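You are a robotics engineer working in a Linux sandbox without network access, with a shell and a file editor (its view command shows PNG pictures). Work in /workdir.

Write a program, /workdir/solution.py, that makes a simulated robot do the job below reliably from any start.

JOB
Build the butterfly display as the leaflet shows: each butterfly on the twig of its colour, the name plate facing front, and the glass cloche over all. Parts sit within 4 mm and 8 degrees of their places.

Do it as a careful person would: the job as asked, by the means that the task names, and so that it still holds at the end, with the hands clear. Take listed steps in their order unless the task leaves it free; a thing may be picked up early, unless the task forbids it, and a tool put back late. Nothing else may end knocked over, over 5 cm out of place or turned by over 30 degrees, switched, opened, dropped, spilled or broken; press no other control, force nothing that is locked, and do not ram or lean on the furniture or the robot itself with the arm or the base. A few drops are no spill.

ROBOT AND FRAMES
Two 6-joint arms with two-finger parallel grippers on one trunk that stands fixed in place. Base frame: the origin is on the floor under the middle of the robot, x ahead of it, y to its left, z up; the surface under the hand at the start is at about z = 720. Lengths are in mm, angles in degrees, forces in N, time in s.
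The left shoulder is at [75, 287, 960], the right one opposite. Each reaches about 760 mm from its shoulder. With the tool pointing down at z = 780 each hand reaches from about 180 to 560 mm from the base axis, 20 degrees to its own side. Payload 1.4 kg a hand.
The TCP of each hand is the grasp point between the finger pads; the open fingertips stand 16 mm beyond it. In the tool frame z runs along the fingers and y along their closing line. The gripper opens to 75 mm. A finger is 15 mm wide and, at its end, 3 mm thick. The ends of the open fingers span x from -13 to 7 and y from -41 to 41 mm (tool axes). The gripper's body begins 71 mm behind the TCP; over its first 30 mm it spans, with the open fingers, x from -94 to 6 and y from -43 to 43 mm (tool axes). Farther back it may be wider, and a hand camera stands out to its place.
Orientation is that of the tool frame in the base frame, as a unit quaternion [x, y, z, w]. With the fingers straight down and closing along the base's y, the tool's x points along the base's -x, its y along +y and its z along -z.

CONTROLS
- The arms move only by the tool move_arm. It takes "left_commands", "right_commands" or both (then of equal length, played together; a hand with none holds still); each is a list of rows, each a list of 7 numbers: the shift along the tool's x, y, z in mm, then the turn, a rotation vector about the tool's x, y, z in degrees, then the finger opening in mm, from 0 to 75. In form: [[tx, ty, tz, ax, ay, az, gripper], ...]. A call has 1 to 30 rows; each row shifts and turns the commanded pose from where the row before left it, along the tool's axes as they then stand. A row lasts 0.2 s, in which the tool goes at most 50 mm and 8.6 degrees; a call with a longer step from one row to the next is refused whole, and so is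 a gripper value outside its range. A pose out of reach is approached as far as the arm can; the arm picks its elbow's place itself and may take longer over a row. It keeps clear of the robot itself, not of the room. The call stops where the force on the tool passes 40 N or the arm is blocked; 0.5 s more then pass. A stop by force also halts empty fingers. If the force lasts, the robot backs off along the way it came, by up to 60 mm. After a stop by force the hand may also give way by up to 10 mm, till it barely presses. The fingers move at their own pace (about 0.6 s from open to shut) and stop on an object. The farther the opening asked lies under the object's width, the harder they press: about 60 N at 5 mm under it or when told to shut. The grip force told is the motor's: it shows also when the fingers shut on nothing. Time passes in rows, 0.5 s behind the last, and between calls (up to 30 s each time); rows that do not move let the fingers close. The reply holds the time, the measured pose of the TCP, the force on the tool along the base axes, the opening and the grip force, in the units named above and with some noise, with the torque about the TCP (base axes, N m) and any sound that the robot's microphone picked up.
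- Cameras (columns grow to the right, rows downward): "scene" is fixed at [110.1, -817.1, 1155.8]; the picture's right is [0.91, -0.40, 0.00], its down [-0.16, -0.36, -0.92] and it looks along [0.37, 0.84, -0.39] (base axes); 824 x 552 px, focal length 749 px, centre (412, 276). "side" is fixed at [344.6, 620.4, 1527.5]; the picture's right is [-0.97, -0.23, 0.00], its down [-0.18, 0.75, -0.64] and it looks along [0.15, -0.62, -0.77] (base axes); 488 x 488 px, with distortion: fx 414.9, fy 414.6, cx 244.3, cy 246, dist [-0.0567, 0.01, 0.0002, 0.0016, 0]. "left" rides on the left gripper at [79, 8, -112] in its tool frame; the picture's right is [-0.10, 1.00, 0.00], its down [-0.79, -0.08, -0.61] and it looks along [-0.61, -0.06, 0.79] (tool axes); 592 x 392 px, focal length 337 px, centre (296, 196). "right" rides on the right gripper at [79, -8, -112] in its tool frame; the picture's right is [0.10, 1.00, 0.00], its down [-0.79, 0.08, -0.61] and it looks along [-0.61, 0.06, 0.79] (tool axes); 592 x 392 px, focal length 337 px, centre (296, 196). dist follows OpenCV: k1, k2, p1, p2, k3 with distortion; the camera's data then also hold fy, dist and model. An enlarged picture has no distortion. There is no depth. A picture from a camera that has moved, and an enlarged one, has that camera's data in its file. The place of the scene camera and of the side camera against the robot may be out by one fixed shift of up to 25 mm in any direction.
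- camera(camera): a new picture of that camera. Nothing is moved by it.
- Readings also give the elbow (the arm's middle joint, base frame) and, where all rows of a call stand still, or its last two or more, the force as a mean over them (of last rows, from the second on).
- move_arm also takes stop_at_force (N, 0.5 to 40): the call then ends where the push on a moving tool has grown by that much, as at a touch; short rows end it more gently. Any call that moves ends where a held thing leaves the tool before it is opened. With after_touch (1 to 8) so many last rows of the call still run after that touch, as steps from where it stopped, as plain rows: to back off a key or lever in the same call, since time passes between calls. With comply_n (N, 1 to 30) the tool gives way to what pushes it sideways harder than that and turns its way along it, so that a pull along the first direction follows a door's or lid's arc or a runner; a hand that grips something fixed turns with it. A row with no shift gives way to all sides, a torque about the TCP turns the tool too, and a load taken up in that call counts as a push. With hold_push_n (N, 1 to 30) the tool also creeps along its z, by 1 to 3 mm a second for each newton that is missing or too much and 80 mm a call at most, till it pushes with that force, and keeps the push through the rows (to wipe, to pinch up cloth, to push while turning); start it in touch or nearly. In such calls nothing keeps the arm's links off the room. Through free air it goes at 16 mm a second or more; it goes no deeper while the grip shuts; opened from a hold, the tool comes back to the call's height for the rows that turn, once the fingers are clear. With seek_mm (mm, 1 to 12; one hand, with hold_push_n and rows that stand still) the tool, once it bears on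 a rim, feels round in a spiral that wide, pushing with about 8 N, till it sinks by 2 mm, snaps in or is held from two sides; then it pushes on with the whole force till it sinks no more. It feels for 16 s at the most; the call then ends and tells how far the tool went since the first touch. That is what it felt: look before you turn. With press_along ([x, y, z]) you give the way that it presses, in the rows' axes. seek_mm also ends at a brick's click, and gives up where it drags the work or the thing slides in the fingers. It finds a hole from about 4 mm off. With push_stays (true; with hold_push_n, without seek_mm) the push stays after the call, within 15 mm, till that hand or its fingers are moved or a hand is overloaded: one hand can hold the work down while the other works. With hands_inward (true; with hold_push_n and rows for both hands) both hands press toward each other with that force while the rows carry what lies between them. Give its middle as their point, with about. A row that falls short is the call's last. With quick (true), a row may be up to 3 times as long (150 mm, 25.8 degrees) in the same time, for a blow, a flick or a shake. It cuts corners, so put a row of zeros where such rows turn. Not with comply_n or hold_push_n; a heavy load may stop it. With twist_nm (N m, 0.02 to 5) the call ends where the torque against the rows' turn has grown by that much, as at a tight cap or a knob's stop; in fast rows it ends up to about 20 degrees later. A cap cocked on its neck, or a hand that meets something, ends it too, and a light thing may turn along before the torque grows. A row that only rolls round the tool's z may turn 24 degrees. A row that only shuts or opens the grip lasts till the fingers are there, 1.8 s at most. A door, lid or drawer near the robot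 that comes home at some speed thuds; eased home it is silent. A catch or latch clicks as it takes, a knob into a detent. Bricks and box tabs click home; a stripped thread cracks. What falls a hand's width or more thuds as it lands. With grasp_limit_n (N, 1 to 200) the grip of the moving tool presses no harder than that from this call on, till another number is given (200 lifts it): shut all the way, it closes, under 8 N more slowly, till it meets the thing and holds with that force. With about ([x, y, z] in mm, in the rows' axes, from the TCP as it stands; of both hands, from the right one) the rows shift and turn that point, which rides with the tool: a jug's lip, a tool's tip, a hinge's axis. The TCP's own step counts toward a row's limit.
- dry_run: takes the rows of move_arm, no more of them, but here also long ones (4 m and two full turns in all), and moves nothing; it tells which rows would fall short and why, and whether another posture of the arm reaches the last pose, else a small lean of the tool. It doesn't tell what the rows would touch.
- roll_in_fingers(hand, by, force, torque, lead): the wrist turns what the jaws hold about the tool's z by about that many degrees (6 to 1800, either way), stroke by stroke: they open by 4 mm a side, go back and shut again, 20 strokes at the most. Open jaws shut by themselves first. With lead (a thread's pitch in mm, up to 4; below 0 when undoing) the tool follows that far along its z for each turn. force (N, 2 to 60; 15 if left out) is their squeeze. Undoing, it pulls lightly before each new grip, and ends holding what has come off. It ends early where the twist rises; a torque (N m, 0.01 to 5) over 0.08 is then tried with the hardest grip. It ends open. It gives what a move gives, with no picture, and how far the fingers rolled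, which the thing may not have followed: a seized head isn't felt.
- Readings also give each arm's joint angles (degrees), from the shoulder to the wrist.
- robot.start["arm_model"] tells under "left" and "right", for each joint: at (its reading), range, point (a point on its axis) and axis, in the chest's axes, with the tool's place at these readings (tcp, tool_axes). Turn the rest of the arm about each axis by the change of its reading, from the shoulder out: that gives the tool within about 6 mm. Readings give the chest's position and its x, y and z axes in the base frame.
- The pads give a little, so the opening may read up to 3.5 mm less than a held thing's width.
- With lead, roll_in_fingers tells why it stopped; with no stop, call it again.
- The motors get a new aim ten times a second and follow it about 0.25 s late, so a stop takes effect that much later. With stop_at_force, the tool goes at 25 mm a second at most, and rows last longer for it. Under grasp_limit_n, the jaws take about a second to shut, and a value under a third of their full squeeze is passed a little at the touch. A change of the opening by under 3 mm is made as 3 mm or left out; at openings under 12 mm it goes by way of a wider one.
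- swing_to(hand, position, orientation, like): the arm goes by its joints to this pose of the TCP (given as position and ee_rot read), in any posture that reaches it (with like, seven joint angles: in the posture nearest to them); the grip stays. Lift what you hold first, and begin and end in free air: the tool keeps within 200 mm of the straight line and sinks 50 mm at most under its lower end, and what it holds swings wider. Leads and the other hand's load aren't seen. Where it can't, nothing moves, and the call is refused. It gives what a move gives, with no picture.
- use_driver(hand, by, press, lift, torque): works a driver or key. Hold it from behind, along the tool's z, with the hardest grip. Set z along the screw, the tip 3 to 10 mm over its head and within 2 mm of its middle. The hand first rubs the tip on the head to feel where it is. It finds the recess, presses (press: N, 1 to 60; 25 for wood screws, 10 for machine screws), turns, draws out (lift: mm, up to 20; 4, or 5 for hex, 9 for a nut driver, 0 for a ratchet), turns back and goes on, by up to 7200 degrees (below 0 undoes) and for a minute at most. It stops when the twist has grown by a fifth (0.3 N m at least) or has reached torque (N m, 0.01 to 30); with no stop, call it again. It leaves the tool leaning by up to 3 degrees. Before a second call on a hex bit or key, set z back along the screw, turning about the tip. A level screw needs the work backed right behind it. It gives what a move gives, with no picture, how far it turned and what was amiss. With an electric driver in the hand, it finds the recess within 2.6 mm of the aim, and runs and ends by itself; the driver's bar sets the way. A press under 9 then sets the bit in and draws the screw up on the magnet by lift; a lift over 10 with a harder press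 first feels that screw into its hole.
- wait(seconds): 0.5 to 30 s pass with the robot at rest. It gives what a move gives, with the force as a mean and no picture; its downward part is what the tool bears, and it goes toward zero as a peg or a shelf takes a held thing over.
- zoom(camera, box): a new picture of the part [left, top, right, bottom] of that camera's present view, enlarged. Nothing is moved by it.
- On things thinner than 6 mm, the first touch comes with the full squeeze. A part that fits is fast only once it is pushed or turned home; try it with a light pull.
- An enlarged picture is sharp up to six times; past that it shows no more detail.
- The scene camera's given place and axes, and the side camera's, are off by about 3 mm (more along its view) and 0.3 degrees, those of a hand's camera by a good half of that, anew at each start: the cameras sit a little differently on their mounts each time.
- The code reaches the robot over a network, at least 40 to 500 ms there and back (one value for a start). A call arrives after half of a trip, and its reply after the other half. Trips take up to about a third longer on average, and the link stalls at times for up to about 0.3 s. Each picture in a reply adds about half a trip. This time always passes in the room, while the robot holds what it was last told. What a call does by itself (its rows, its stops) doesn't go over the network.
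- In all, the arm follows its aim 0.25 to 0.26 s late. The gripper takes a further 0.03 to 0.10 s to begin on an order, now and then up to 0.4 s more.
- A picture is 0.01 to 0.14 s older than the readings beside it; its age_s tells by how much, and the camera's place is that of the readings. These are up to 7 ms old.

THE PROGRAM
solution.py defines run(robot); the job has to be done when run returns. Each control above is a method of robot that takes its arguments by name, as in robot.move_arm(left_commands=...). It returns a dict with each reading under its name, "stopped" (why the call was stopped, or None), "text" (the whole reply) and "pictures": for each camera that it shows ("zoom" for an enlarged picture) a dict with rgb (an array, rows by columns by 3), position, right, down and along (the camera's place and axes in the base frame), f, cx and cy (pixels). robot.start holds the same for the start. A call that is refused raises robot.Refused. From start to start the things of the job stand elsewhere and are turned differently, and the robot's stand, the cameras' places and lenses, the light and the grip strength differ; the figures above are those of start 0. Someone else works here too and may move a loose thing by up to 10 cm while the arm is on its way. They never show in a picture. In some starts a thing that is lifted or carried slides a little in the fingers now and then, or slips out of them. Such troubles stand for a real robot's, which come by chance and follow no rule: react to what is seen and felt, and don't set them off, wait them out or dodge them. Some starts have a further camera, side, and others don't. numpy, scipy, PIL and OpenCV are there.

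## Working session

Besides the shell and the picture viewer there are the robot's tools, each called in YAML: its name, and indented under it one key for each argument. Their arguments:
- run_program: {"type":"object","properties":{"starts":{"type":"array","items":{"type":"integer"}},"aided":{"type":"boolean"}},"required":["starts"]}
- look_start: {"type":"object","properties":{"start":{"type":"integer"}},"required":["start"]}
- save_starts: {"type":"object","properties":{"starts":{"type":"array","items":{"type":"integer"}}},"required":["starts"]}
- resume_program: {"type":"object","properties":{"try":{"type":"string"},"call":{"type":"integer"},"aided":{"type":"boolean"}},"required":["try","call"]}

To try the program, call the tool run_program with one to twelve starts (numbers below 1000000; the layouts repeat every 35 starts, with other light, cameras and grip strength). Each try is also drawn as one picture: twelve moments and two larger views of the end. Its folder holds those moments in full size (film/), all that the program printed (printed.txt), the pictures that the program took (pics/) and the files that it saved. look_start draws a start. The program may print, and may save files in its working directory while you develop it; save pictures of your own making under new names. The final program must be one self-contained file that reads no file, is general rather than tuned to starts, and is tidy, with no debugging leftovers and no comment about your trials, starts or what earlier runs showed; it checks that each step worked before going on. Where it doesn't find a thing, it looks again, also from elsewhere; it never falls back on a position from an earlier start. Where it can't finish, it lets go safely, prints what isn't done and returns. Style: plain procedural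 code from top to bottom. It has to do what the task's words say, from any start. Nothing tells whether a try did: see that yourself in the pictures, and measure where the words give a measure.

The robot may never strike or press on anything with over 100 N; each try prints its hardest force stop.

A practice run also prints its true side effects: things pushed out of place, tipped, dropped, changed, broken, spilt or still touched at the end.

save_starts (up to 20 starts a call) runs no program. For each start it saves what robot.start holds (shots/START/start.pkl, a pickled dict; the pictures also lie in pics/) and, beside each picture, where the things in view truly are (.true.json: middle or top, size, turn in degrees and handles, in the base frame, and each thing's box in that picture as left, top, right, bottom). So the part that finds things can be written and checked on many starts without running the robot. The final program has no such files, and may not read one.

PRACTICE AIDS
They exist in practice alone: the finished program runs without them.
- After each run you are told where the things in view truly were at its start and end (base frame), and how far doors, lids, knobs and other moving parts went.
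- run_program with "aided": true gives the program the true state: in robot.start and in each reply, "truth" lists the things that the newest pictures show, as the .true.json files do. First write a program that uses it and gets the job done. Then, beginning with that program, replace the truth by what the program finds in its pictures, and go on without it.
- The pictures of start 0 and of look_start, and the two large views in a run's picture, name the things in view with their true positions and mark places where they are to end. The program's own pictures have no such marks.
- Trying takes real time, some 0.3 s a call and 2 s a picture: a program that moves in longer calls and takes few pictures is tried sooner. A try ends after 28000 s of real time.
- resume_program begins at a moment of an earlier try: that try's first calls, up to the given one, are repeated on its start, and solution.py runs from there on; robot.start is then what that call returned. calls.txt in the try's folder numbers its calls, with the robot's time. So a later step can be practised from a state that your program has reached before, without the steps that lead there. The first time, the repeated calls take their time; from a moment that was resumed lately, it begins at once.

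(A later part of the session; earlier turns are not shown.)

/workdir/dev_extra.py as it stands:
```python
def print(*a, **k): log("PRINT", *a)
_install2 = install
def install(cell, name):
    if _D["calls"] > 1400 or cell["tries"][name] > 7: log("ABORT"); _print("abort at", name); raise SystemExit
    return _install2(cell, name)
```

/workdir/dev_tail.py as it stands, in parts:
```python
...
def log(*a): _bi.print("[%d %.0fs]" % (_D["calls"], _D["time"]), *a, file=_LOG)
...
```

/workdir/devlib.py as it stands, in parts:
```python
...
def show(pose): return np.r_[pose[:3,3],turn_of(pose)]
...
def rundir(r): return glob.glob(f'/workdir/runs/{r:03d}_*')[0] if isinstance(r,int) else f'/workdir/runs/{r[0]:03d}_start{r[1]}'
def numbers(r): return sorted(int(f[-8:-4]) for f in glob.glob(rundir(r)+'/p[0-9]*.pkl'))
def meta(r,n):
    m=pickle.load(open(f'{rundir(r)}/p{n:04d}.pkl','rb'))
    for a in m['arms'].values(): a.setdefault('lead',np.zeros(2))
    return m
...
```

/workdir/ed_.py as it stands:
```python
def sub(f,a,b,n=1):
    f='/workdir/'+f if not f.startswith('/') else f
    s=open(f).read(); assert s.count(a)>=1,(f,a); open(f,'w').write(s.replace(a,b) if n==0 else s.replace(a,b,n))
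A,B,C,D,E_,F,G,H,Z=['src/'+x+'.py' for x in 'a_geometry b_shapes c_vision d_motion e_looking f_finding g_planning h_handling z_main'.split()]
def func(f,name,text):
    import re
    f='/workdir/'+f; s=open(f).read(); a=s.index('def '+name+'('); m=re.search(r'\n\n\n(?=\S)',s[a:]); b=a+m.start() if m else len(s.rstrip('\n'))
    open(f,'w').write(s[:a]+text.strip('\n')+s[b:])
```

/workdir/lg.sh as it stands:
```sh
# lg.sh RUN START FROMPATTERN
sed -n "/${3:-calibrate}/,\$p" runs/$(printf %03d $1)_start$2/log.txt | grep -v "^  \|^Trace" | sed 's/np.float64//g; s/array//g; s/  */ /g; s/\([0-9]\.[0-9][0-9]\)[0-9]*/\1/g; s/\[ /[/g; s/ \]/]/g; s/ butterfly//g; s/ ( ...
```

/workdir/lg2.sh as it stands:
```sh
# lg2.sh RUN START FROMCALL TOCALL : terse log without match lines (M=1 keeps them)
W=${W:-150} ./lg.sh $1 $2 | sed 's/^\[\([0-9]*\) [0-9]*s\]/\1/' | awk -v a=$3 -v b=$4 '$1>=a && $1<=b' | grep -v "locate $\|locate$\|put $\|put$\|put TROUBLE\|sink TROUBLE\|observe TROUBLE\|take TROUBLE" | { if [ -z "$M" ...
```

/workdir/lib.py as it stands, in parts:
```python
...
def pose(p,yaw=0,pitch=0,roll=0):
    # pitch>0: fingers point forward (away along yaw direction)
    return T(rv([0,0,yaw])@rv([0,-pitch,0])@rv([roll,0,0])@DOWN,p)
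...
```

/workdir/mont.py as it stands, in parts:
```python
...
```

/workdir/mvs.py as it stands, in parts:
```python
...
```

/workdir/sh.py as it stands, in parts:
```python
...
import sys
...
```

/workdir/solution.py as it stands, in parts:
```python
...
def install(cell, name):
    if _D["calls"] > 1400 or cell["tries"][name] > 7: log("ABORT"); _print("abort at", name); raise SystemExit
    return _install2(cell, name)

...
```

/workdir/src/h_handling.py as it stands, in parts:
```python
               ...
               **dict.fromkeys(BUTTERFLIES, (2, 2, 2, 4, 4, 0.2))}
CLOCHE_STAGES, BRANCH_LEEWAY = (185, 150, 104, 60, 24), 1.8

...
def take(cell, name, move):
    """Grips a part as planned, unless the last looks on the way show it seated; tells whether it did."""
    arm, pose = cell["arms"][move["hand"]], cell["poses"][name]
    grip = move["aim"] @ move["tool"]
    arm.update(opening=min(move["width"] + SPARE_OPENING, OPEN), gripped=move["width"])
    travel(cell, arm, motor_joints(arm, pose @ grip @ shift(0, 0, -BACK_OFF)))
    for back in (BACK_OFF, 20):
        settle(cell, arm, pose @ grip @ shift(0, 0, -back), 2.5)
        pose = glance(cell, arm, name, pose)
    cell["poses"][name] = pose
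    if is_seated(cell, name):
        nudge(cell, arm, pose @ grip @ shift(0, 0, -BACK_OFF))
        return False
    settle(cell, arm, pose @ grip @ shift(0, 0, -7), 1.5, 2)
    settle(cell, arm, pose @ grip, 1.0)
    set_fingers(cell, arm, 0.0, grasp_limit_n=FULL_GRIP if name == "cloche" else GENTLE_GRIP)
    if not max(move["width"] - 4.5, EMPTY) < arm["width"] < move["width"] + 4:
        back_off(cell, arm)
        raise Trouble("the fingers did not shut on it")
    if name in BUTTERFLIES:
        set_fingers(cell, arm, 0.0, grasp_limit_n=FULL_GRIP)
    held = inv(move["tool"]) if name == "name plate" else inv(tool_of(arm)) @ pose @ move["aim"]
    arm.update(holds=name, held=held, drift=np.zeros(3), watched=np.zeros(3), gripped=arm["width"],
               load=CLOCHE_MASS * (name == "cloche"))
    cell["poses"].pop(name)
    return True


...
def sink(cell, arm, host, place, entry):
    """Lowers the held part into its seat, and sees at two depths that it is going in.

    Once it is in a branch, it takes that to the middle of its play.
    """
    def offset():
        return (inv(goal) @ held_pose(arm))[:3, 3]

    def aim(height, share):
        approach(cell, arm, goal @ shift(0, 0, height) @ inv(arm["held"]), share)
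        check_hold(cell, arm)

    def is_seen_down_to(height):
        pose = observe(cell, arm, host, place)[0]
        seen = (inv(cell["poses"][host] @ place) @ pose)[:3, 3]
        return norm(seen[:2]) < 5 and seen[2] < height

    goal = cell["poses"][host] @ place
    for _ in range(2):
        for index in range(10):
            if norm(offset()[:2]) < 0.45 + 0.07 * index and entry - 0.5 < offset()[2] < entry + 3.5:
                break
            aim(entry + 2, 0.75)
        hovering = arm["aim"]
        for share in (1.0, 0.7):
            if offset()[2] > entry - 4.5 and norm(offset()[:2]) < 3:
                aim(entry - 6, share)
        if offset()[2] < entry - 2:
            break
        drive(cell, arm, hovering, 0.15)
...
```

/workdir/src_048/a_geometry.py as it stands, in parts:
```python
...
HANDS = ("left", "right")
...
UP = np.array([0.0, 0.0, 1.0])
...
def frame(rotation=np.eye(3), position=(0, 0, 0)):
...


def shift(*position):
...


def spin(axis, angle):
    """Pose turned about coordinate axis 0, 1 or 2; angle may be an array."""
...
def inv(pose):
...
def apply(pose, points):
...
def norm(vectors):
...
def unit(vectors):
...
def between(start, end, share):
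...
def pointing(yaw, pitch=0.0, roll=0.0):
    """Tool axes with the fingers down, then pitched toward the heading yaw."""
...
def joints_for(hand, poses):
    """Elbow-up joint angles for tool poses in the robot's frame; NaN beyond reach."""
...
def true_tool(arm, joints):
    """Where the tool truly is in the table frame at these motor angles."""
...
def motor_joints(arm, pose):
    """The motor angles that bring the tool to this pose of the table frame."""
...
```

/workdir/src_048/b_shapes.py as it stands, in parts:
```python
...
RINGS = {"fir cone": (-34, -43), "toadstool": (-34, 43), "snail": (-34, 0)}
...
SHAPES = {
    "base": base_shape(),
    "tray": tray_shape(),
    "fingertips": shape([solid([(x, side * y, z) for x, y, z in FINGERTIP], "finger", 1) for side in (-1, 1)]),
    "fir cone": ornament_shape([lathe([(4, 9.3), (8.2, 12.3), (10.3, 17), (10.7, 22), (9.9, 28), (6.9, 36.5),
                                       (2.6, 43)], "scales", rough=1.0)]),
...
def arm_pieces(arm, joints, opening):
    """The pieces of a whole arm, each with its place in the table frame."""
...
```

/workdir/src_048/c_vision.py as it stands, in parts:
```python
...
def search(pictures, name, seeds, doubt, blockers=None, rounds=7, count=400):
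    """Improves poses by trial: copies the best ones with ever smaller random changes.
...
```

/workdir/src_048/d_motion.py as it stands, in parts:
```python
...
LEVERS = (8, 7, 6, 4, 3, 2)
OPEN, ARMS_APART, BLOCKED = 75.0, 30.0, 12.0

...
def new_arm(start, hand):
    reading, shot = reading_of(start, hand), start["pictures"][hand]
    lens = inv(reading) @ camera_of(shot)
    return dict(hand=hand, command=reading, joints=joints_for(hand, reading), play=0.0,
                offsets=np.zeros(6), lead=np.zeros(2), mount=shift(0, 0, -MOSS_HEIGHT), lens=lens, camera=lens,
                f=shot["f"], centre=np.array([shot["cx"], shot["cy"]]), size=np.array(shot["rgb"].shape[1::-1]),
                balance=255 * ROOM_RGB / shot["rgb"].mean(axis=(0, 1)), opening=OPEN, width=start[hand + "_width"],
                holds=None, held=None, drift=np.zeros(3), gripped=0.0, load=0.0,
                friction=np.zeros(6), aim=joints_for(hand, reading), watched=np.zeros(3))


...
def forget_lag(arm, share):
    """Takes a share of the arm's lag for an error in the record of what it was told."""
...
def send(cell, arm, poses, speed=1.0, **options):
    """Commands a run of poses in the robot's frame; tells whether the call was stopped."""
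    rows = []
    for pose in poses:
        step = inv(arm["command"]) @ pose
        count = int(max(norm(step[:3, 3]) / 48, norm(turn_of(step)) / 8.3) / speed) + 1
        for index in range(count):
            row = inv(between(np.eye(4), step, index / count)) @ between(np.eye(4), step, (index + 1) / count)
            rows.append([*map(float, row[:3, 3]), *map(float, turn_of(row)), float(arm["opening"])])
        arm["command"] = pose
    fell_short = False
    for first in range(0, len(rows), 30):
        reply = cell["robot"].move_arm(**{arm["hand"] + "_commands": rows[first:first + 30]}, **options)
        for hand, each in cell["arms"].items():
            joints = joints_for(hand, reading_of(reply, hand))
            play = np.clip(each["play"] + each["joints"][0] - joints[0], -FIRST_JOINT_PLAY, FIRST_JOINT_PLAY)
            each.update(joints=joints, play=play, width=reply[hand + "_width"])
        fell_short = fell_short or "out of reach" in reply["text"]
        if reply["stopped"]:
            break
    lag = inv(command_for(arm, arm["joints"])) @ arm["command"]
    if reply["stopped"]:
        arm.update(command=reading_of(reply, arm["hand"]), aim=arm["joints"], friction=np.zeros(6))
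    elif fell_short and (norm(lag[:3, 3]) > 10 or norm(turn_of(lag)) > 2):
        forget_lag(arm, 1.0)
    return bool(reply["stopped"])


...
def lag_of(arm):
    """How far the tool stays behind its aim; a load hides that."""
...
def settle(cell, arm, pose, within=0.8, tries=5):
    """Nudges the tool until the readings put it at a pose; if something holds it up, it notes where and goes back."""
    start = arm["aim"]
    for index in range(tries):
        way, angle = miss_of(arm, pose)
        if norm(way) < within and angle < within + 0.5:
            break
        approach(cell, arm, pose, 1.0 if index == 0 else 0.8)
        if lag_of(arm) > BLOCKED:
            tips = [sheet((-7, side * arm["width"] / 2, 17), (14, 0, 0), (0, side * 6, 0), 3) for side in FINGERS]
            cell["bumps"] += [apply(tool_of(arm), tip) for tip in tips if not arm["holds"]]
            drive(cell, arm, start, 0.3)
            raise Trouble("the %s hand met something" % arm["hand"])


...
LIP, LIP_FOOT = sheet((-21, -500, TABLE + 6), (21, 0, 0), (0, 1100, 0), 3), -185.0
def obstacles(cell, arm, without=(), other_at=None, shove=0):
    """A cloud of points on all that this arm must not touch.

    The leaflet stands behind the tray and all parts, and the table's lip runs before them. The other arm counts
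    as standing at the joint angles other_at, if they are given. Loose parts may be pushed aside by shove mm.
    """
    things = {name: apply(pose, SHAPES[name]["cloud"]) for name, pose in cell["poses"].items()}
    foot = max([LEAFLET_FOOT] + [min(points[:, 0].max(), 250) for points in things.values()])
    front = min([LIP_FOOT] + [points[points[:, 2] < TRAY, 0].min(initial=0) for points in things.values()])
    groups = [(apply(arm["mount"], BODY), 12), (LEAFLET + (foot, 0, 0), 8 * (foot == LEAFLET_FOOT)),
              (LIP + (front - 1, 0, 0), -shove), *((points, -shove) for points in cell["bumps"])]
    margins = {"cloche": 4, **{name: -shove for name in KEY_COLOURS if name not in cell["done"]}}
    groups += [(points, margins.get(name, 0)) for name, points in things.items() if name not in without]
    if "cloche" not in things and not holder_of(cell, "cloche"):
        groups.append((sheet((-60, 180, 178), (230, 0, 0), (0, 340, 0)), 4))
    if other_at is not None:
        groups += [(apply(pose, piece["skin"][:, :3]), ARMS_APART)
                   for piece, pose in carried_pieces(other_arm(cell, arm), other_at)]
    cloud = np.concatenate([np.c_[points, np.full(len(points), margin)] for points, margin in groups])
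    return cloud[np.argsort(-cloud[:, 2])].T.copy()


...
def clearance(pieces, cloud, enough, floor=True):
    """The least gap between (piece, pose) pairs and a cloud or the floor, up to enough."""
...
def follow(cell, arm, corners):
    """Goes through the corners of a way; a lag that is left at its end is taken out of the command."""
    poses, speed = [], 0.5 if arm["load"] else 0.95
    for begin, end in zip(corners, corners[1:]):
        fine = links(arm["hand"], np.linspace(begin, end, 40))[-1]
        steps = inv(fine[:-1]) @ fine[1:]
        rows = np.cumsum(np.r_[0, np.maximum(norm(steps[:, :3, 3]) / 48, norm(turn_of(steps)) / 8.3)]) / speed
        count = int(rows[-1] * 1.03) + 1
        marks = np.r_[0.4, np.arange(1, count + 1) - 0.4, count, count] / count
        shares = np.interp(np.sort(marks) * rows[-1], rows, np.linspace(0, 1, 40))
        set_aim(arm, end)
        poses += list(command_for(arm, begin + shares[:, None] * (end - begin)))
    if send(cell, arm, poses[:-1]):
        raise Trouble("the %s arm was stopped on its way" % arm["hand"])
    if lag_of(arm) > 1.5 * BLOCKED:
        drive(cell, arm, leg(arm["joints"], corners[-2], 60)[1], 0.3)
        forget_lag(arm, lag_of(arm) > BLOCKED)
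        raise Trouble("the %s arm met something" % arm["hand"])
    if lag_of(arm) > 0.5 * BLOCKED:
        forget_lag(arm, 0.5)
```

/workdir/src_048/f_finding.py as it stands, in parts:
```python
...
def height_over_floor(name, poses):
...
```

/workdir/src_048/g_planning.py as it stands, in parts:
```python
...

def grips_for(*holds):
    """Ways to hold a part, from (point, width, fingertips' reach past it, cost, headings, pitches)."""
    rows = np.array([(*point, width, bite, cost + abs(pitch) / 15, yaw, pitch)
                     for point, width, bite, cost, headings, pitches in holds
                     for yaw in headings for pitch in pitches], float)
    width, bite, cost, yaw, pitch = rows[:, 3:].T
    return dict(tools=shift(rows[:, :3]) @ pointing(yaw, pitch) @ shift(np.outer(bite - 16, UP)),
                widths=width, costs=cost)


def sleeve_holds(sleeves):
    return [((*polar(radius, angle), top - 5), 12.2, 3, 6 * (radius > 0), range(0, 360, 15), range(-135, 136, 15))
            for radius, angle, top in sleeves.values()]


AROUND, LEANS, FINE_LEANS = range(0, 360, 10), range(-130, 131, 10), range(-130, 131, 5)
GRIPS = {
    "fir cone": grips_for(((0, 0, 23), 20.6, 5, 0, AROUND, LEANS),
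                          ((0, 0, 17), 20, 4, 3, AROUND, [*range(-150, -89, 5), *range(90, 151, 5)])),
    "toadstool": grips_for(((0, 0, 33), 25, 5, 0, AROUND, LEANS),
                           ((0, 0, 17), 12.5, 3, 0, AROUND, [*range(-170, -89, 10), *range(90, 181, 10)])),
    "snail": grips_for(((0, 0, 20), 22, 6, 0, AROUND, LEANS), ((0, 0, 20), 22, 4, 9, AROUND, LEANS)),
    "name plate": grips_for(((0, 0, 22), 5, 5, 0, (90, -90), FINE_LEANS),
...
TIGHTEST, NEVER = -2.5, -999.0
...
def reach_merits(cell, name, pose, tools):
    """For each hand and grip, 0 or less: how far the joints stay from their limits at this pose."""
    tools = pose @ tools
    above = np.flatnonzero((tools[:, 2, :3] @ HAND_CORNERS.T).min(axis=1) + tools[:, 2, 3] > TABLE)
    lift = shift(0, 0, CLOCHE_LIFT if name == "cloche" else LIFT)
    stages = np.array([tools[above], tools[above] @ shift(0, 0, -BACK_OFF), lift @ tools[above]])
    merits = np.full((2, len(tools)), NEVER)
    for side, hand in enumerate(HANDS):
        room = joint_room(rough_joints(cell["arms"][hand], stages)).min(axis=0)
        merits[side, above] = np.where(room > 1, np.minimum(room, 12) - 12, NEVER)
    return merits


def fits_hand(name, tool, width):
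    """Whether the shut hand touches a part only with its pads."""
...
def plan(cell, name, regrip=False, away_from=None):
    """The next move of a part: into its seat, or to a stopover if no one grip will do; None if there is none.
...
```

```bash
cd /workdir && cat > e1.py <<'E'
from ed_ import *
sub(D,'''    """Commands a run of poses in the robot's frame; tells whether the call was stopped."""''','''    """Commands a run of poses in the robot's frame, and notes the readings and whether the call was stopped."""''')
sub(D,'''        forget_lag(arm, 1.0)
    return bool(reply["stopped"])
''','''        forget_lag(arm, 1.0)
    arm.update(stopped=bool(reply["stopped"]), force=norm(np.array(reply[arm["hand"] + "_contact_force"])))
''')
sub(D,'''    if send(cell, arm, poses[:-1]):
''','''    send(cell, arm, poses[:-1])
    if arm["stopped"]:
''')
sub(D,'''        if lag_of(arm) > BLOCKED:
            tips''','''        if arm["stopped"] or lag_of(arm) > (BLOCKED / 2 if arm["force"] > FIRM_TOUCH else BLOCKED):
            tips''')
sub(D,"OPEN, ARMS_APART, BLOCKED = 75.0, 30.0, 12.0","OPEN, ARMS_APART, BLOCKED, FIRM_TOUCH = 75.0, 30.0, 12.0, 17.0")
sub(D,"gripped=0.0, load=0.0,\n","gripped=0.0, load=0.0, pushes=0, stopped=False, force=0.0,\n")
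sub(D,'''              (LIP + (front - 1, 0, 0), -shove), *((points, -shove) for points in cell["bumps"])]
''','''              (LIP + (front - 1, 0, 0), -shove), *((points, -shove) for points in cell["bumps"])]
    if "base" in things:
        groups.append((things["base"][norm(SHAPES["base"]["cloud"][:, :2]) > 85], 2))
''')
func(G,'grips_for','''def grips_for(*holds):
    """Ways to hold a part, from (point, width, fingertips' reach past it, cost, headings, pitches[, rolls])."""
    rows = np.array([(*point, width, bite, cost + abs(pitch) / 15, yaw, pitch, roll)
                     for point, width, bite, cost, headings, pitches, *rolls in holds
                     for yaw in headings for pitch in pitches for roll in rolls or [0]], float)
    width, bite, cost, yaw, pitch, roll = rows[:, 3:].T
    return dict(tools=shift(rows[:, :3]) @ pointing(yaw, pitch) @ spin(2, roll) @ shift(np.outer(bite - 16, UP)),
                widths=width, costs=cost)


def end_to_end(length, bite):
    """The hold that takes an ornament away from a wall that it lies against."""
    return (0, 0, length / 2), length, bite, 12, AROUND, [90], -90, 90
''')
sub(G,'''*range(90, 151, 5)])),''','''*range(90, 151, 5)]),
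                          end_to_end(43, 5)),''')
sub(G,'''*range(90, 181, 10)])),''','''*range(90, 181, 10)]),
                           end_to_end(41, 1)),''')
sub(G,'''((0, 0, 20), 22, 4, 9, AROUND, LEANS)),''','''((0, 0, 20), 22, 4, 9, AROUND, LEANS), end_to_end(31, 4)),''')
sub(G,'''    """For each hand and grip, 0 or less: how far the joints stay from their limits at this pose."""''','''    """For each hand and grip, 0 or less: how far the joints stay from their limits at this pose.

    An ornament is best held with the fingers closing from the sides, as the other hand can then watch it well.
    """''')
sub(G,'''np.minimum(room, 12) - 12, NEVER)
    return merits
''','''np.minimum(room, 12) - 12, NEVER)
    return merits - 4 * (name in RINGS) * tools[:, 0, 1] ** 2
''')
sub(H,'''    goal = cell["poses"][host] @ place
    for _ in range(2):
        for index in range(10):''','''    for _ in range(2):
        aside = PUSHES_ASIDE[arm["pushes"] % len(PUSHES_ASIDE)] * unit(arm["watched"][:2])
        goal, arm["pushes"] = shift(*aside, 0) @ cell["poses"][host] @ place, arm["pushes"] + 1
        for index in range(10):''')
sub(H,'''    Once it is in a branch, it takes that to the middle of its play.
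''','''    After some misses it feels for the hole along the watching camera's line of sight, where that tells least.
    Once the part is in a branch, it takes that to the middle of its play.
''')
sub(H,"CLOCHE_STAGES, BRANCH_LEEWAY = (185, 150, 104, 60, 24), 1.8","CLOCHE_STAGES, PUSHES_ASIDE, BRANCH_LEEWAY = (185, 150, 104, 60, 24), (0, 0, 0, 1.8, -1.8), 1.8")
sub(H,'''gripped=arm["width"],
               load=''','''gripped=arm["width"], pushes=0,
               load=''')
E
python3 e1.py && awk 'length>120' src/*.py; cat > t1.py <<'E'
from devlib import *
for cp in (77,269,291,436,478):
    c=pickle.load(open('runs/050_start357/cp%04d.pkl'%cp,'rb')); c['tries']['fir cone']=1 if cp==77 else 3
    if 'fir cone' not in c['poses']: continue
    t=time.time(); m=plan(c,'fir cone')
    print(cp, m and (m['hand'],m['width'],round(m['merit']),m['final'],show(m['end']).round(),(m['start']@m['tool'])[:3,1:3].T.round(2).tolist(),(m['end']@m['tool'])[:3,1].round(2)),round(time.time()-t,1))
E
OMP_NUM_THREADS=1 python3 t1.py
```

```text
77 ('right', np.float64(20.6), -19, True, array([ -34.,  -43.,   -9.,   -0.,   -0., -160.]), [[0.43, 0.9, -0.02], [-0.04, -0.0, -1.0]], array([0., 1., 0.])) 0.3
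269 ('right', np.float64(43.0), -104, False, array([ 118., -235.,  -25.,  -72.,   68.,   56.]), [[-0.55, 0.83, -0.05], [0.31, 0.14, -0.94]], array([ 0.11,  0.99, -0.05])) 10.0
291 ('right', np.float64(43.0), -107, False, array([ 116., -441.,  -26.,  -68.,   64.,   51.]), [[-0.49, 0.87, 0.01], [0.35, 0.21, -0.91]], array([0.18, 0.98, 0.01])) 7.9
436 ('right', np.float64(43.0), -108, False, array([ 116., -338.,  -26.,  -62.,   74.,   62.]), [[-0.49, 0.87, 0.01], [0.35, 0.21, -0.91]], array([0.17, 0.98, 0.  ])) 7.7
```

```bash
cd /workdir && python3 build.py resume 50 357 269 until=lower
```

```text
2543 lines
```

resume_program:
  try: "050_start357"
  call: 269

```text
start 357: the program ran to its end; ended at 719 s after 164 calls; force stops 4, the hardest at 54 N; side effects: none; picture: runs/051_start357/film.png
truly, at the start (base frame, mm): round cloche base middle [419.0, -159.0, 747.0], turned -90.0 degrees; lower branch middle [350.0, 31.0, 765.0], turned -90.0 degrees; blue butterfly middle [400.0, -419.0, 763.0], turned -90.0 degrees; orange butterfly middle [476.0, -449.0, 763.0], turned -90.0 degrees; white butterfly middle [326.0, -464.0, 763.0], turned -90.0 degrees; green butterfly middle [475.0, -299.0, 763.0], turned -90.0 degrees; upper branch middle [439.0, 47.0, 764.0], turned 122.0 degrees; yellow butterfly middle [326.0, -539.0, 763.0], turned -90.0 degrees; red butterfly middle [475.0, -374.0, 763.0], turned -90.0 degrees; pink butterfly middle [325.0, -389.0, 763.0], turned -90.0 degrees; teal butterfly middle [401.0, -494.0, 763.0], turned -90.0 degrees; purple butterfly middle [400.0, -344.0, 763.0], turned -90.0 degrees; snail shell middle [342.0, 322.0, 735.0], turned -71.0 degrees; toadstool middle [280.0, 246.0, 750.0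], turned -147.0 degrees; fir cone middle [275.0, 128.0, 751.0], turned -44.0 degrees; butterfly name plate middle [279.0, -159.0, 748.0], turned -90.0 degrees
truly, at the end (base frame, mm): round cloche base middle [421.0, -158.0, 747.0], turned -89.0 degrees; lower branch middle [349.0, 31.0, 765.0], turned -92.0 degrees; blue butterfly middle [401.0, -419.0, 763.0], turned -90.0 degrees; orange butterfly middle [476.0, -448.0, 763.0], turned -90.0 degrees; white butterfly middle [326.0, -464.0, 763.0], turned -90.0 degrees; green butterfly middle [475.0, -298.0, 763.0], turned -90.0 degrees; upper branch middle [439.0, 47.0, 764.0], turned 122.0 degrees; yellow butterfly middle [326.0, -539.0, 763.0], turned -90.0 degrees; red butterfly middle [476.0, -373.0, 763.0], turned -90.0 degrees; pink butterfly middle [326.0, -389.0, 763.0], turned -90.0 degrees; teal butterfly middle [401.0, -494.0, 763.0], turned -90.0 degrees; purple butterfly middle [400.0, -344.0, 763.0], turned -90.0 degrees; snail shell middle [387.0, -159.0, 773.0], turned -48.0 degrees; toadstool middle [386.0, -116.0, 778.0], turned -78.0 degrees; fir cone middle [328.0, -218.0, 739.0], turned 30.0 degrees; butterfly name plate middle [361.0, -159.0, 771.0], turned -90.0 degrees
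abort at fir cone
```

```bash
cd /workdir && W=150 ./lg2.sh 51 357 269 440 | grep -E "fir cone|take|!|PRINT" 
```

```text
(no output)
```

```bash
cd /workdir && cat lg.sh; grep -hE "fir cone|take |!|PRINT" runs/051_start357/log.txt | grep -v "match #" | cut -c1-150
```

```text
# lg.sh RUN START FROMPATTERN
sed -n "/${3:-calibrate}/,\$p" runs/$(printf %03d $1)_start$2/log.txt | grep -v "^  \|^Trace" | sed 's/np.float64//g; s/array//g; s/  */ /g; s/\([0-9]\.[0-9][0-9]\)[0-9]*/\1/g; s/\[ /[/g; s/ \]/]/g; s/ butterfly//g; s/ ([0-9.]*s)$//' | cut -c1-${W:-190}
[287 491s] take width 20.1 (12.0s)
[320 548s]    ! left None ['heard: thud']
[334 574s] take width 23.6 (14.4s)
[385 650s] take width 4.2 (13.7s)
[415 684s] ===== fir cone
[421 693s] is_seated fir cone False [-47.3 -35.5 -15.7 -92.3  43.3  83.2] (0.0s)
[421 693s] PRINT fir cone: no grip reaches both the part and its seat
[421 693s] ===== fir cone
[427 704s] is_seated fir cone False [-47.4 -35.5 -15.9 -92.5  42.   82.1] (0.0s)
[427 704s] PRINT fir cone: no grip reaches both the part and its seat
[427 704s] ===== fir cone
[433 718s] is_seated fir cone False [-47.2 -34.8 -17.2 -93.1  38.5  80. ] (0.0s)
[433 718s] PRINT fir cone: no grip reaches both the part and its seat
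[433 718s] PRINT calls 433 robot time 718 real 776 cpu 36 rss 389
```

```bash
cd /workdir && cat > t1.py <<'E'
from devlib import *
c=pickle.load(open('runs/051_start357/cp0427.pkl','rb')); name='fir cone'
now=c['poses'][name]; now=shift(0, 0, max(-height_over_floor(name, now), 0)) @ now; print(show(now), show(c['poses']['base']))
g=GRIPS[name]; idx=np.flatnonzero(g['widths']==43); mer=reach_merits(c,name,now,g['tools'][idx])
cloud=obstacles(c,c['arms']['left'],[name])
for side,i in zip(*np.nonzero(mer>-100)):
    T=now@g['tools'][idx[i]]; arm=c['arms'][HANDS[side]]; gs=[]
    for back,spare in ((0,0),(0,14),(15,14),(45,14)):
        j=motor_joints(arm,T@shift(0,0,-back)); P=arm_pieces(arm,j,43+spare); v=[clearance([p],cloud,6) for p in P]; gs.append((round(min(v),1),int(np.argmin(v))))
    print(HANDS[side],T[:3,2].round(2),T[:3,0].round(2),round(mer[side,i]),fits_hand(name,g['tools'][idx[i]],43),str(gs).replace('np.float64',''))
E
OMP_NUM_THREADS=1 python3 t1.py
```

```text
[-81.35 -78.47 -24.58 -92.46  42.02  82.13] [0. 0. 0. 0. 0. 0.]
right [ 0.18  0.1  -0.98] [-0.85 -0.48 -0.2 ] -1 True [((-4.8), 5), ((-3.7), 5), ((4.1), 4), (6, 0)]
right [ 0.03  0.02 -1.  ] [-0.87 -0.49 -0.03] -1 True [((-6.9), 1), ((-7.4), 5), ((0.8), 4), (6, 0)]
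right [-0.13 -0.07 -0.99] [-0.86 -0.49  0.14] -1 True [((-10.7), 6), ((-9.3), 6), ((-3.5), 4), (6, 0)]
right [-0.27 -0.15 -0.95] [-0.83 -0.47  0.31] -1 True [((-11.0), 6), ((-11.4), 6), ((-6.5), 6), (6, 0)]
right [-0.41 -0.23 -0.88] [-0.77 -0.43  0.47] -1 True [((-11.8), 2), ((-11.4), 6), ((-11.5), 6), ((-2.6), 5)]
right [-0.54 -0.3  -0.79] [-0.68 -0.39  0.62] -7 True [((-15.3), 8), ((-15.3), 8), ((-12.2), 7), ((-6.5), 5)]
right [ 0.58  0.33 -0.75] [-0.65 -0.37 -0.67] -11 True [((0.7), 4), ((2.2), 4), ((4.1), 10), ((-19.9), 10)]
right [ 0.46  0.26 -0.85] [-0.74 -0.42 -0.53] -1 True [((0.0), 4), ((1.3), 4), ((-2.3), 10), ((-8.5), 10)]
right [ 0.32  0.18 -0.93] [-0.81 -0.46 -0.37] -1 True [((-2.9), 4), ((-1.7), 4), (6, 0), ((3.5), 10)]
```

```bash
cd /workdir && cat > e1.py <<'E'
from ed_ import *
sub(G,"length, bite, 12, AROUND, [90], -90, 90","length, bite, 12, range(0, 360, 5), [90], -90, 90")
sub(G,"end_to_end(43, 5)","end_to_end(43, 3)")
sub(G,"end_to_end(31, 4)","end_to_end(31, 3)")
E
python3 e1.py; python3 build.py resume 51 357 415 until=lower; sed -i 's/cell\["tries"\]\[name\] > 7/cell["tries"][name] > 11/' solution.py
```

```text
2543 lines
```

resume_program:
  try: "051_start357"
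  call: 415

```text
start 357: the program ran to its end; ended at 897 s after 118 calls; force stops 0; side effects: none; picture: runs/052_start357/film.png
truly, at the start (base frame, mm): round cloche base middle [419.0, -159.0, 747.0], turned -90.0 degrees; lower branch middle [350.0, 31.0, 765.0], turned -90.0 degrees; blue butterfly middle [400.0, -419.0, 763.0], turned -90.0 degrees; orange butterfly middle [476.0, -449.0, 763.0], turned -90.0 degrees; white butterfly middle [326.0, -464.0, 763.0], turned -90.0 degrees; green butterfly middle [475.0, -299.0, 763.0], turned -90.0 degrees; upper branch middle [439.0, 47.0, 764.0], turned 122.0 degrees; yellow butterfly middle [326.0, -539.0, 763.0], turned -90.0 degrees; red butterfly middle [475.0, -374.0, 763.0], turned -90.0 degrees; pink butterfly middle [325.0, -389.0, 763.0], turned -90.0 degrees; teal butterfly middle [401.0, -494.0, 763.0], turned -90.0 degrees; purple butterfly middle [400.0, -344.0, 763.0], turned -90.0 degrees; snail shell middle [342.0, 322.0, 735.0], turned -71.0 degrees; toadstool middle [280.0, 246.0, 750.0], turned -147.0 degrees; fir cone middle [275.0, 128.0, 751.0], turned -44.0 degrees; butterfly name plate middle [279.0, -159.0, 748.0], turned -90.0 degrees
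truly, at the end (base frame, mm): round cloche base middle [421.0, -158.0, 747.0], turned -89.0 degrees; lower branch middle [349.0, 31.0, 765.0], turned -92.0 degrees; blue butterfly middle [401.0, -419.0, 763.0], turned -90.0 degrees; orange butterfly middle [476.0, -448.0, 763.0], turned -90.0 degrees; white butterfly middle [326.0, -464.0, 763.0], turned -90.0 degrees; green butterfly middle [476.0, -300.0, 763.0], turned -54.0 degrees; upper branch middle [439.0, 47.0, 764.0], turned 122.0 degrees; yellow butterfly middle [326.0, -539.0, 763.0], turned -90.0 degrees; red butterfly middle [475.0, -373.0, 763.0], turned -103.0 degrees; pink butterfly middle [326.0, -389.0, 763.0], turned -90.0 degrees; teal butterfly middle [401.0, -494.0, 763.0], turned -90.0 degrees; purple butterfly middle [400.0, -344.0, 763.0], turned -90.0 degrees; snail shell middle [387.0, -159.0, 773.0], turned -48.0 degrees; toadstool middle [386.0, -116.0, 778.0], turned -78.0 degrees; fir cone middle [388.0, -202.0, 779.0], turned -66.0 degrees; butterfly name plate middle [361.0, -159.0, 771.0], turned -90.0 degrees
abort at lower branch
```

```bash
cd /workdir && grep -hE "fir cone|take |!|PRINT" runs/052_start357/log.txt | grep -v "match #" | cut -c1-150
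```

```text
[415 0s] ===== fir cone
[421 693s] is_seated fir cone False [-47.4 -35.2 -16.  -92.2  43.7  83.4] (0.0s)
[421 693s] plan fir cone merit -100 right [ 1  0 22] y30 p90 STOP [ 116. -441.  -26.  -66.   67.   54.] (9.0s)
[425 708s] is_seated fir cone False [-48.  -35.  -16.5 -92.4  43.7  83.4] (0.0s)
[428 713s] take width 42.9 (13.4s)
[437 731s] ===== fir cone
[443 738s] is_seated fir cone False [ 148.9 -399.4  -17.2  -66.8   67.4   48.9] (0.0s)
[443 738s] plan fir cone merit -38 right [ 3  0 22] y10 p60  (2.8s)
[449 753s] is_seated fir cone False [ 152.6 -399.3  -17.3  -67.3   67.1   49.7] (0.0s)
[452 758s] take width 19.9 (14.2s)
[459 772s] PRINT fir cone: it does not sit in the fingers as expected; trying again
[460 775s] plan fir cone merit -2 right [ 4  1 21] y10 p60  (0.2s)
[471 786s] PRINT fir cone: it does not sit in the fingers as expected; trying again
[473 791s] plan fir cone merit -39 right [ 1  1 24] y11 p68 STOP [  37. -406.  -26.  104.   38. -104.] (2.2s)
[480 810s] ===== fir cone
[486 818s] is_seated fir cone False [  65.5 -361.4  -17.4  105.6   43.6 -106.4] (0.0s)
[486 818s] plan fir cone merit -28 right [ 2  0 21] y-180 p-50  (0.4s)
[491 827s] is_seated fir cone False [  65.6 -360.5  -15.8  105.6   43.4 -106.3] (0.0s)
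[496 835s] take width 19.4 (15.1s)
[521 867s] is_seated fir cone True [-0.  -0.5  0.5 -0.  -0.1 69.9] (0.0s)
[533 897s] is_seated fir cone True [-0.4 -0.5 -0.6 -0.1  1.  67.2] (0.0s)
[533 897s] PRINT calls 533 robot time 897 real 421 cpu 27 rss 182
```

```bash
cd /workdir && export OMP_NUM_THREADS=1 && grep -hE "^\[(45[2-9]|46[0-9]|47[0-3]) " runs/052_start357/log.txt | cut -c1-150; cat > clr.py <<'E'
# clr.py RUN START from to : least gap of commanded paths to each thing
from devlib import *
r=tuple(map(int,sys.argv[1:3])); a,b=map(int,sys.argv[3:5])
L=pickle.load(open(rundir(r)+'/log.pkl','rb')); ns=numbers(r)
for call,h,k,rep,cmd in L['moves']:
    if a<=call<=b:
        m=meta(r,([n for n in ns if n<=call] or ns[:1])[-1]); arm=m['arms'][h]; rows=k[h+'_commands']; P=[cmd]
        for row in rows[::-1]: P.insert(0,P[0]@inv(frame(Rotation.from_rotvec(row[3:6],degrees=True).as_matrix(),row[:3])))
        out={}
        for name,pose in m['poses'].items():
            if name in('tray',): continue
            c=np.c_[apply(pose,SHAPES[name]['cloud']),np.zeros(len(SHAPES[name]['cloud']))]; c=c[np.argsort(-c[:,2])].T.copy()
            g=min(clearance(arm_pieces(arm,joints_for(h,between(p,q,s)),rows[0][6]),c,25,False) for p,q in zip(P,P[1:]) for s in (0,.33,.67))
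            if g<20: out[name.split()[0]]=round(float(g),1)
        if out: print(call,h,len(rows),out,true_tool(arm,joints_for(h,cmd))[:3,3].round())
E
python3 clr.py 52 357 422 521 | grep -E "green|red"; W=400 C=4 python3 sh.py 52 357 443 447 449 458 459 464 465 471
```

```text
[452 758s] take width 19.9 (14.2s)
[459 772s] registered #6 [458, 459] base s0.92 tilt 0.0 yaw 0.0 [-0.4  0.3 -0.6] [-0.   0.1  0.3] (0.1s)
[459 772s] fit_held #7 s0.55 d[ 0.1  0.4 -0.9  0.4  4.5 -0.3] (0.3s)
[459 772s] observe TROUBLE it does not sit in the fingers as expected
[459 772s] put TROUBLE it does not sit in the fingers as expected
[459 772s] PRINT fir cone: it does not sit in the fingers as expected; trying again
[460 775s] plan fir cone merit -2 right [ 4  1 21] y10 p60  (0.2s)
[465 780s] registered #8 [464, 465] base s0.95 tilt 0.0 yaw 0.0 [-0.4  0.6 -0.9] [-0.5 -0.2  0.7] (0.1s)
[465 780s] fit_held #9 s0.63 d[-0.4  0.4 -0.7 -0.   5.2 -0.7] (0.3s)
[465 780s] observe off [-2.4 -1.1 18.2 -0.3  5.7 -0.7] drift [ 1.1  0.4 -0. ] (1.8s)
[468 784s] registered #10 [467, 468] base s0.84 tilt 0.0 yaw 0.0 [ 0.2 -0.7 -0.6] [-0.5  0.   0.8] (0.1s)
[468 784s] fit_held #11 s0.55 d[ 0.9 -0.   0.2 -0.5  2.2 -0.3] (0.3s)
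[468 784s] observe off [ 0.8 -1.2 13.3 -0.6  2.3 -0.5] drift [ 1.6 -0.2  0.6] (1.8s)
[471 786s] registered #12 [470, 471] base s0.77 tilt 0.0 yaw 0.0 [ 1.3 -0.3 -0.6] [-0.6  0.3  0.9] (0.1s)
[471 786s] fit_held #13 s0.56 d[-1.4 -0.6  0.5 -0.8  2.8 -0.3] (0.3s)
[471 786s] observe TROUBLE it does not sit in the fingers as expected
[471 786s] put TROUBLE it does not sit in the fingers as expected
[471 786s] PRINT fir cone: it does not sit in the fingers as expected; trying again
[473 791s] plan fir cone merit -39 right [ 1  1 24] y11 p68 STOP [  37. -406.  -26.  104.   38. -104.] (2.2s)
431 right 17 {'base': 13.1, 'green': 7.0, 'red': 16.0, 'fir': 15.9} [ 113. -419.    8.]
474 right 30 {'green': 19.1} [  12. -423.    8.]
```

View /workdir/v/a.png

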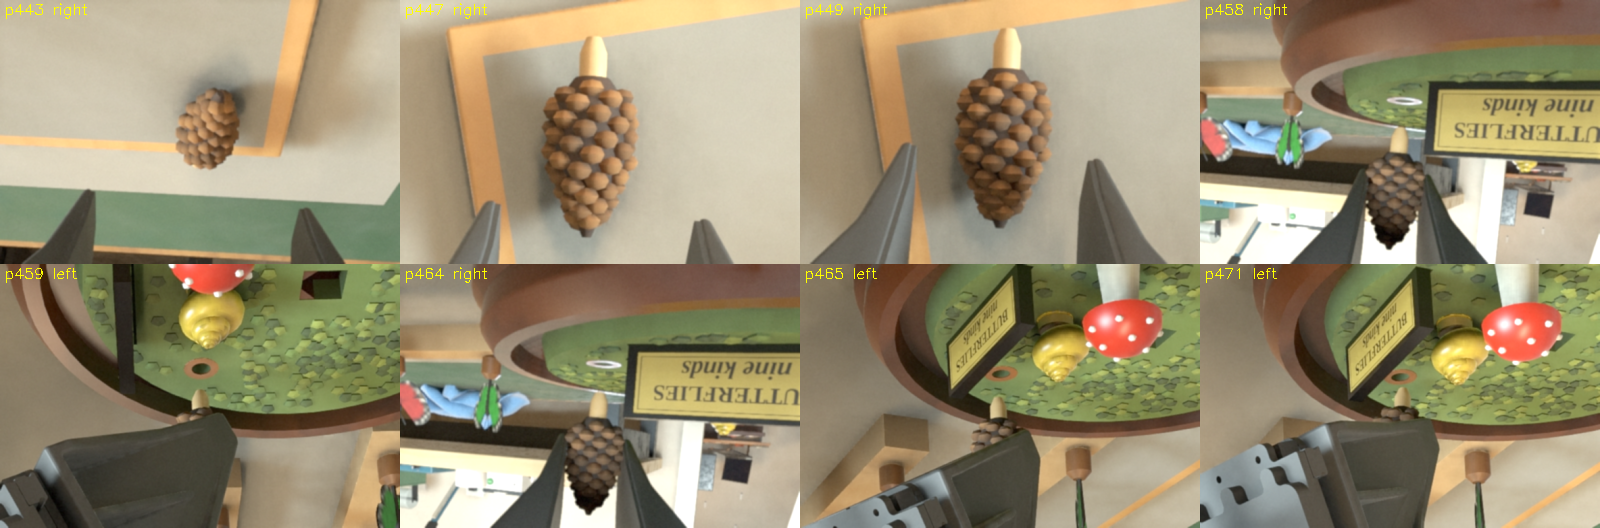

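```bash
cd /workdir && export OMP_NUM_THREADS=1 && cat > t1.py <<'E'
import glob,re,numpy as np,collections
n=0
for d in sorted(glob.glob('runs/04[0-3589]_*')+glob.glob('runs/03[3-6]_*')+glob.glob('runs/050_*')):
    try: L=open(d+'/log.txt').read().splitlines()
    except: continue
    seq=collections.defaultdict(list); n+=1
    for l in L:
        m=re.search(r'is_seated (\w+) butterfly (\w+) \[([^\]]*)\]',l)
        if m: seq[m.group(1)].append(np.array(m.group(3).split(),float))
    for c,s in seq.items():
        if abs(s[0][5])>7: print(d[5:8],d[14:],c,'rack',s[0][5])
        q=[v[5] for v in s if np.linalg.norm(v[:3])<5]
        if len(q)>1 and np.abs(np.diff(q)).max()>4.5: print(d[5:8],d[14:],c,'seat',np.array(q))
print(n)
E
python3 t1.py; grep -c "does not sit in the fingers as expected; " runs/04[0-3589]_*/log.txt runs/050_*/log.txt runs/03[3-6]_*/log.txt | grep -v ":0" | tr '\n' ' '; W=150 ./lg2.sh 50 354 160 175;  W=400 C=4 python3 sh.py 52 357 f7 f13
```

```text
033 93 yellow seat [ 5.5  5.9  5.9 -0.3 -1.2]
034 77 teal seat [ 3.7 -1.3]
034 88 orange seat [-6.2  3.3  3.4 -0.  -0.5 -0.8]
035 110 pink seat [ 5.1 -1.2 -0.3]
035 115 white seat [-0.3 -5.  -5.1]
035 115 purple seat [-0.4  4.6]
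035 123 blue seat [-7.6 -6.9 -7.1  2.2  2.4  1.8]
035 123 yellow seat [38.  38.5  0.6 -1. ]
036 161 white seat [-1.9 -5.5 -5.5 -5.2  0.8  1.3]
040 194 orange rack -178.9
043 228 orange seat [-6.8 14.1  4.   4.1  4.1]
049 302 yellow seat [-4.5 -5.  -5.   1.  -1.2]
049 303 purple seat [-4.3 -5.3 -5.3  1.9  1.6]
67
runs/040_start151/log.txt:1 runs/043_start228/log.txt:1 runs/043_start269/log.txt:1 runs/050_start354/log.txt:1 runs/035_start110/log.txt:1 runs/035_start123/log.txt:1 runs/036_start151/log.txt:10 163 #39 base s0.94 tilt 0.0 yaw 0.0
163 fit_held #40 s0.75 d[-0.3 0.4 0.2 -0.2 0.9 0.6]
163 off [0.4 0.6 14.1 -0.1 0.7 0.9]
170 #41 base s0.77 tilt 0.0 yaw 0.0
170 fit_held #42 s0.60 d[2.2 -3.1 -0.6 -1.4 -2. -0.2]
170 PRINT snail: it does not sit in the fingers as expected; trying again
172 plan snail merit -3 left [-2 2 17] y119 p60
```

View /workdir/v/a.png

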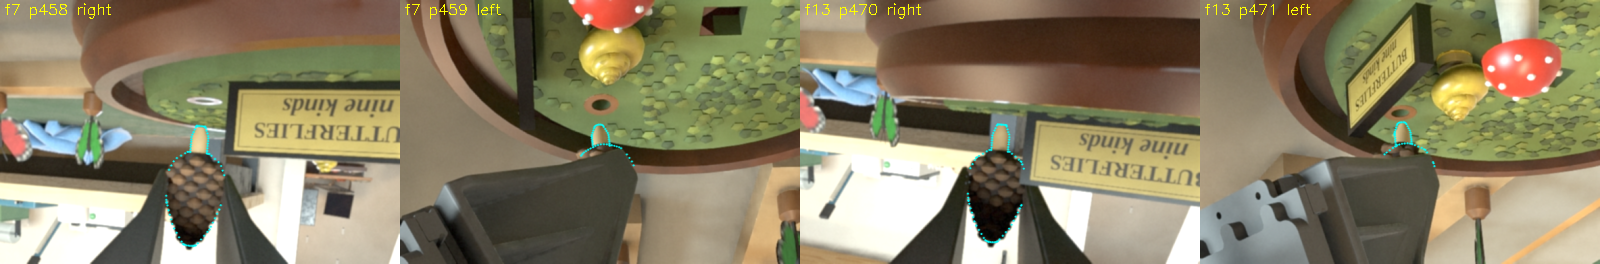

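```bash
cd /workdir && python3 build.py resume 50 357 77 until=snail; sed -i 's/merits - 4 \* (name in RINGS)/merits - 0 * (name in RINGS)/' solution.py; grep -c "merits - 0 \*" solution.py
```

```text
2543 lines
1
```

resume_program:
  try: "050_start357"
  call: 77

```text
start 357: the program ran to its end; ended at 315 s after 132 calls; force stops 0; side effects: none; picture: runs/053_start357/film.png
truly, at the start (base frame, mm): round cloche base middle [419.0, -159.0, 747.0], turned -90.0 degrees; lower branch middle [350.0, 31.0, 765.0], turned -90.0 degrees; blue butterfly middle [400.0, -419.0, 763.0], turned -90.0 degrees; orange butterfly middle [476.0, -449.0, 763.0], turned -90.0 degrees; white butterfly middle [326.0, -464.0, 763.0], turned -90.0 degrees; green butterfly middle [475.0, -299.0, 763.0], turned -90.0 degrees; upper branch middle [439.0, 47.0, 764.0], turned 122.0 degrees; yellow butterfly middle [326.0, -539.0, 763.0], turned -90.0 degrees; red butterfly middle [475.0, -374.0, 763.0], turned -90.0 degrees; pink butterfly middle [325.0, -389.0, 763.0], turned -90.0 degrees; teal butterfly middle [401.0, -494.0, 763.0], turned -90.0 degrees; purple butterfly middle [400.0, -344.0, 763.0], turned -90.0 degrees; snail shell middle [342.0, 322.0, 735.0], turned -71.0 degrees; toadstool middle [280.0, 246.0, 750.0], turned -147.0 degrees; fir cone middle [275.0, 128.0, 751.0], turned -44.0 degrees; butterfly name plate middle [279.0, -159.0, 748.0], turned -90.0 degrees
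truly, at the end (base frame, mm): round cloche base middle [419.0, -159.0, 747.0], turned -90.0 degrees; lower branch middle [350.0, 31.0, 765.0], turned -90.0 degrees; blue butterfly middle [400.0, -419.0, 763.0], turned -90.0 degrees; orange butterfly middle [476.0, -448.0, 763.0], turned -90.0 degrees; white butterfly middle [326.0, -464.0, 763.0], turned -90.0 degrees; green butterfly middle [475.0, -298.0, 763.0], turned -90.0 degrees; upper branch middle [439.0, 47.0, 764.0], turned 122.0 degrees; yellow butterfly middle [326.0, -539.0, 763.0], turned -90.0 degrees; red butterfly middle [475.0, -373.0, 763.0], turned -90.0 degrees; pink butterfly middle [325.0, -389.0, 763.0], turned -90.0 degrees; teal butterfly middle [401.0, -494.0, 763.0], turned -90.0 degrees; purple butterfly middle [400.0, -344.0, 763.0], turned -90.0 degrees; snail shell middle [342.0, 322.0, 735.0], turned -71.0 degrees; toadstool middle [280.0, 246.0, 750.0], turned -147.0 degrees; fir cone middle [386.0, -202.0, 779.0], turned 153.0 degrees; butterfly name plate middle [279.0, -159.0, 748.0], turned -90.0 degrees
abort at snail
```

```bash
cd /workdir && export OMP_NUM_THREADS=1; grep -hE "fir cone|take |!|PRINT|observe|sink" runs/053_start357/log.txt | grep -v "match #\|TROUBLE" | cut -c1-120; python3 mvs.py 53 357 110 209 | awk '{print}' | grep -E "cmd \[[^]]* (1[0-9]|2[0-7])\.[0-9 ]\]" | cut -c1-62,118-175
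```

```text
[77 0s] ===== fir cone
[83 138s] is_seated fir cone False [-109.7  330.9  -25.8    0.    -0.   174.5] (0.0s)
[87 144s] plan fir cone merit 1 right [ 0 -1 20] y-80 p10  (0.2s)
[92 156s] is_seated fir cone False [-107.5  330.7  -26.2   -0.     0.   174.5] (0.0s)
[96 163s] take width 19.4 (14.5s)
[104 180s] observe off [ 0.9  0.9 20.9 -3.7  0.8 -0. ] drift [ 0.1  1.2 -0.5] (1.7s)
[108 184s] observe off [ 0.2  0.2 13.4 -0.6  0.1 -0.4] drift [ 0.2  1.2 -0. ] (1.7s)
[116 198s] PRINT fir cone: it does not go in; trying again
[118 201s] plan fir cone merit 1 right [ 0 -3 20] y-80 p6  (0.2s)
[124 208s] observe off [-0.2  0.2 22.4 -1.   1.5  0.2] drift [ 0.3  1.2 -0.1] (1.6s)
[127 211s] observe off [-0.6  1.  14.7  0.9  0.4 -0.3] drift [0.2 0.9 0. ] (1.6s)
[131 215s] observe off [-0.2 -1.1 11.9 -0.3  0.2 -0.4] drift [ 0.1  1.1 -0. ] (1.6s)
[134 217s] observe off [ 0.6 -0.4 14.1 -0.8  0.7 -3. ] drift [-0.3  1.2  0.1] (1.8s)
[148 239s] PRINT fir cone: it does not go in; trying again
[150 243s] plan fir cone merit 1 right [ 0 -3 20] y-76 p5  (0.2s)
[155 249s] observe off [-1.1 -0.2 19.2  0.7 -1.6  0.4] drift [ 0.   1.2 -0.2] (1.7s)
[160 254s] observe off [-0.4  0.6 14.4 -0.2 -0.8 -0.7] drift [-0.1  1.1 -0.1] (1.9s)
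[164 258s] observe off [ 1.   0.1 12.6  1.   0.   0.3] drift [-0.1  1.4 -0.3] (1.7s)
[176 277s] PRINT fir cone: it does not go in; trying again
[178 281s] plan fir cone merit 1 right [ 1 -4 19] y-76 p6  (0.2s)
[183 287s] observe off [ 0.5 -1.1 20.9 -1.8  1.9 -3.6] drift [-0.2  1.2 -0.4] (1.7s)
[187 291s] observe off [-0.5  1.4 12.6  1.3 -0.1  0.3] drift [-0.1  1.3 -0. ] (1.7s)
[191 295s] observe off [ 0.  -0.8 12.   1.4  0.3 -1.1] drift [-0.   1.1 -0.2] (1.7s)
[195 299s] observe off [-0.2 -0.5 12.2 -0.4 -0.5 -0.1] drift [-0.5  1.   0.2] (1.9s)
[201 306s] observe off [ 0.3 -0.7  0.5 -0.5 -1.5  0.2] drift [ 0.5  1.2 -0.3] (2.2s)
[204 308s] observe off [-0.1  0.2  1.9 -2.7 -3.2  0.3] drift [ 0.5  1.3 -0.5] (2.4s)
[204 308s] sink [-1.2  0.4  1.3] (15.0s)
[209 314s] is_seated fir cone True [ 0.  -0.9  0.2 -2.  -0.2  1.4] (0.0s)
[209 314s] PRINT calls 209 robot time 314 real 305 cpu 9 rss 370
111 r 4 cmd [-35.4 -44.6  27.9] at [-33.9 -44.4  34.7] z [ 0.012  23 120  33  -5  91] F [0 0 4] w 19.2 
112 r 3 cmd [-35.9 -44.4  23.5] at [-33.6 -44.5  34.2] z [ 0.012  23 120  32  -5  91] F [ 0 -1  8] w 19.2 
114 r 4 cmd [-35.9 -44.5  26.6] at [-31.6 -44.   34.4] z [ 0.012  23 120  32  -5  91] F [0 0 6] w 19.2 
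141 r 4 cmd [-37.7 -43.5  24.8] at [-35.3 -44.2  34.2] z [ 0.012  21 123  28  -4  87] F [-2  0  6] w 19.2 
142 r 3 cmd [-37.6 -43.9  20.2] at [-35.2 -44.5  33.7] z [ 0.012  21 123  28  -3  87] F [-3 -1  9] w 19.2 
145 r 4 cmd [-36.7 -42.2  25.3] at [-34.7 -42.7  34.1] z [ 0.012  21 123  28  -4  87] F [-1 -2  6] w 19.2 
146 r 3 cmd [-36.9 -42.1  20.8] at [-34.6 -42.9  33.6] z [ 0.012  21 123  28  -4  87] F [-2 -2 11] w 19.2 
166 r 4 cmd [-34.6 -46.   25.4] at [-32.5 -45.7  34.5] z [ 0.012  23 119  32  -4  87] F [2 1 7] w 19.2 
167 r 3 cmd [-35.1 -46.6  20.3] at [-32.4 -45.9  34.1] z [ 0.012  23 119  32  -4  87] F [2 1 9] w 19.2 
173 r 4 cmd [-35.8 -43.9  23.7] at [-34.6 -44.5  34. ] z [ 0.012  23 120  32  -5  87] F [-1 -1  6] w 19.2 
174 r 3 cmd [-35.7 -43.7  19. ] at [-34.5 -44.4  33.5] z [ 0.012  23 120  32  -5  87] F [-2 -2 10] w 19.2 
199 r 4 cmd [-34.5 -44.3  26.5] at [-35.7 -43.8  28.4] z [ 0.013  23 121  29  -5  83] F [0 0 1] w 19.2 
202 r 3 cmd [-32.6 -44.7  23.8] at [-35.5 -44.   26.3] z [ 0.013  23 121  29  -5  83] F [-3  0  2] w 19.2 
205 r 2 cmd [-32.6 -44.7  23.8] at [-34.1 -44.1  25.7] z [ 0.013  23 121  28  -5  83] F [0 0 1] w 31.2 
```

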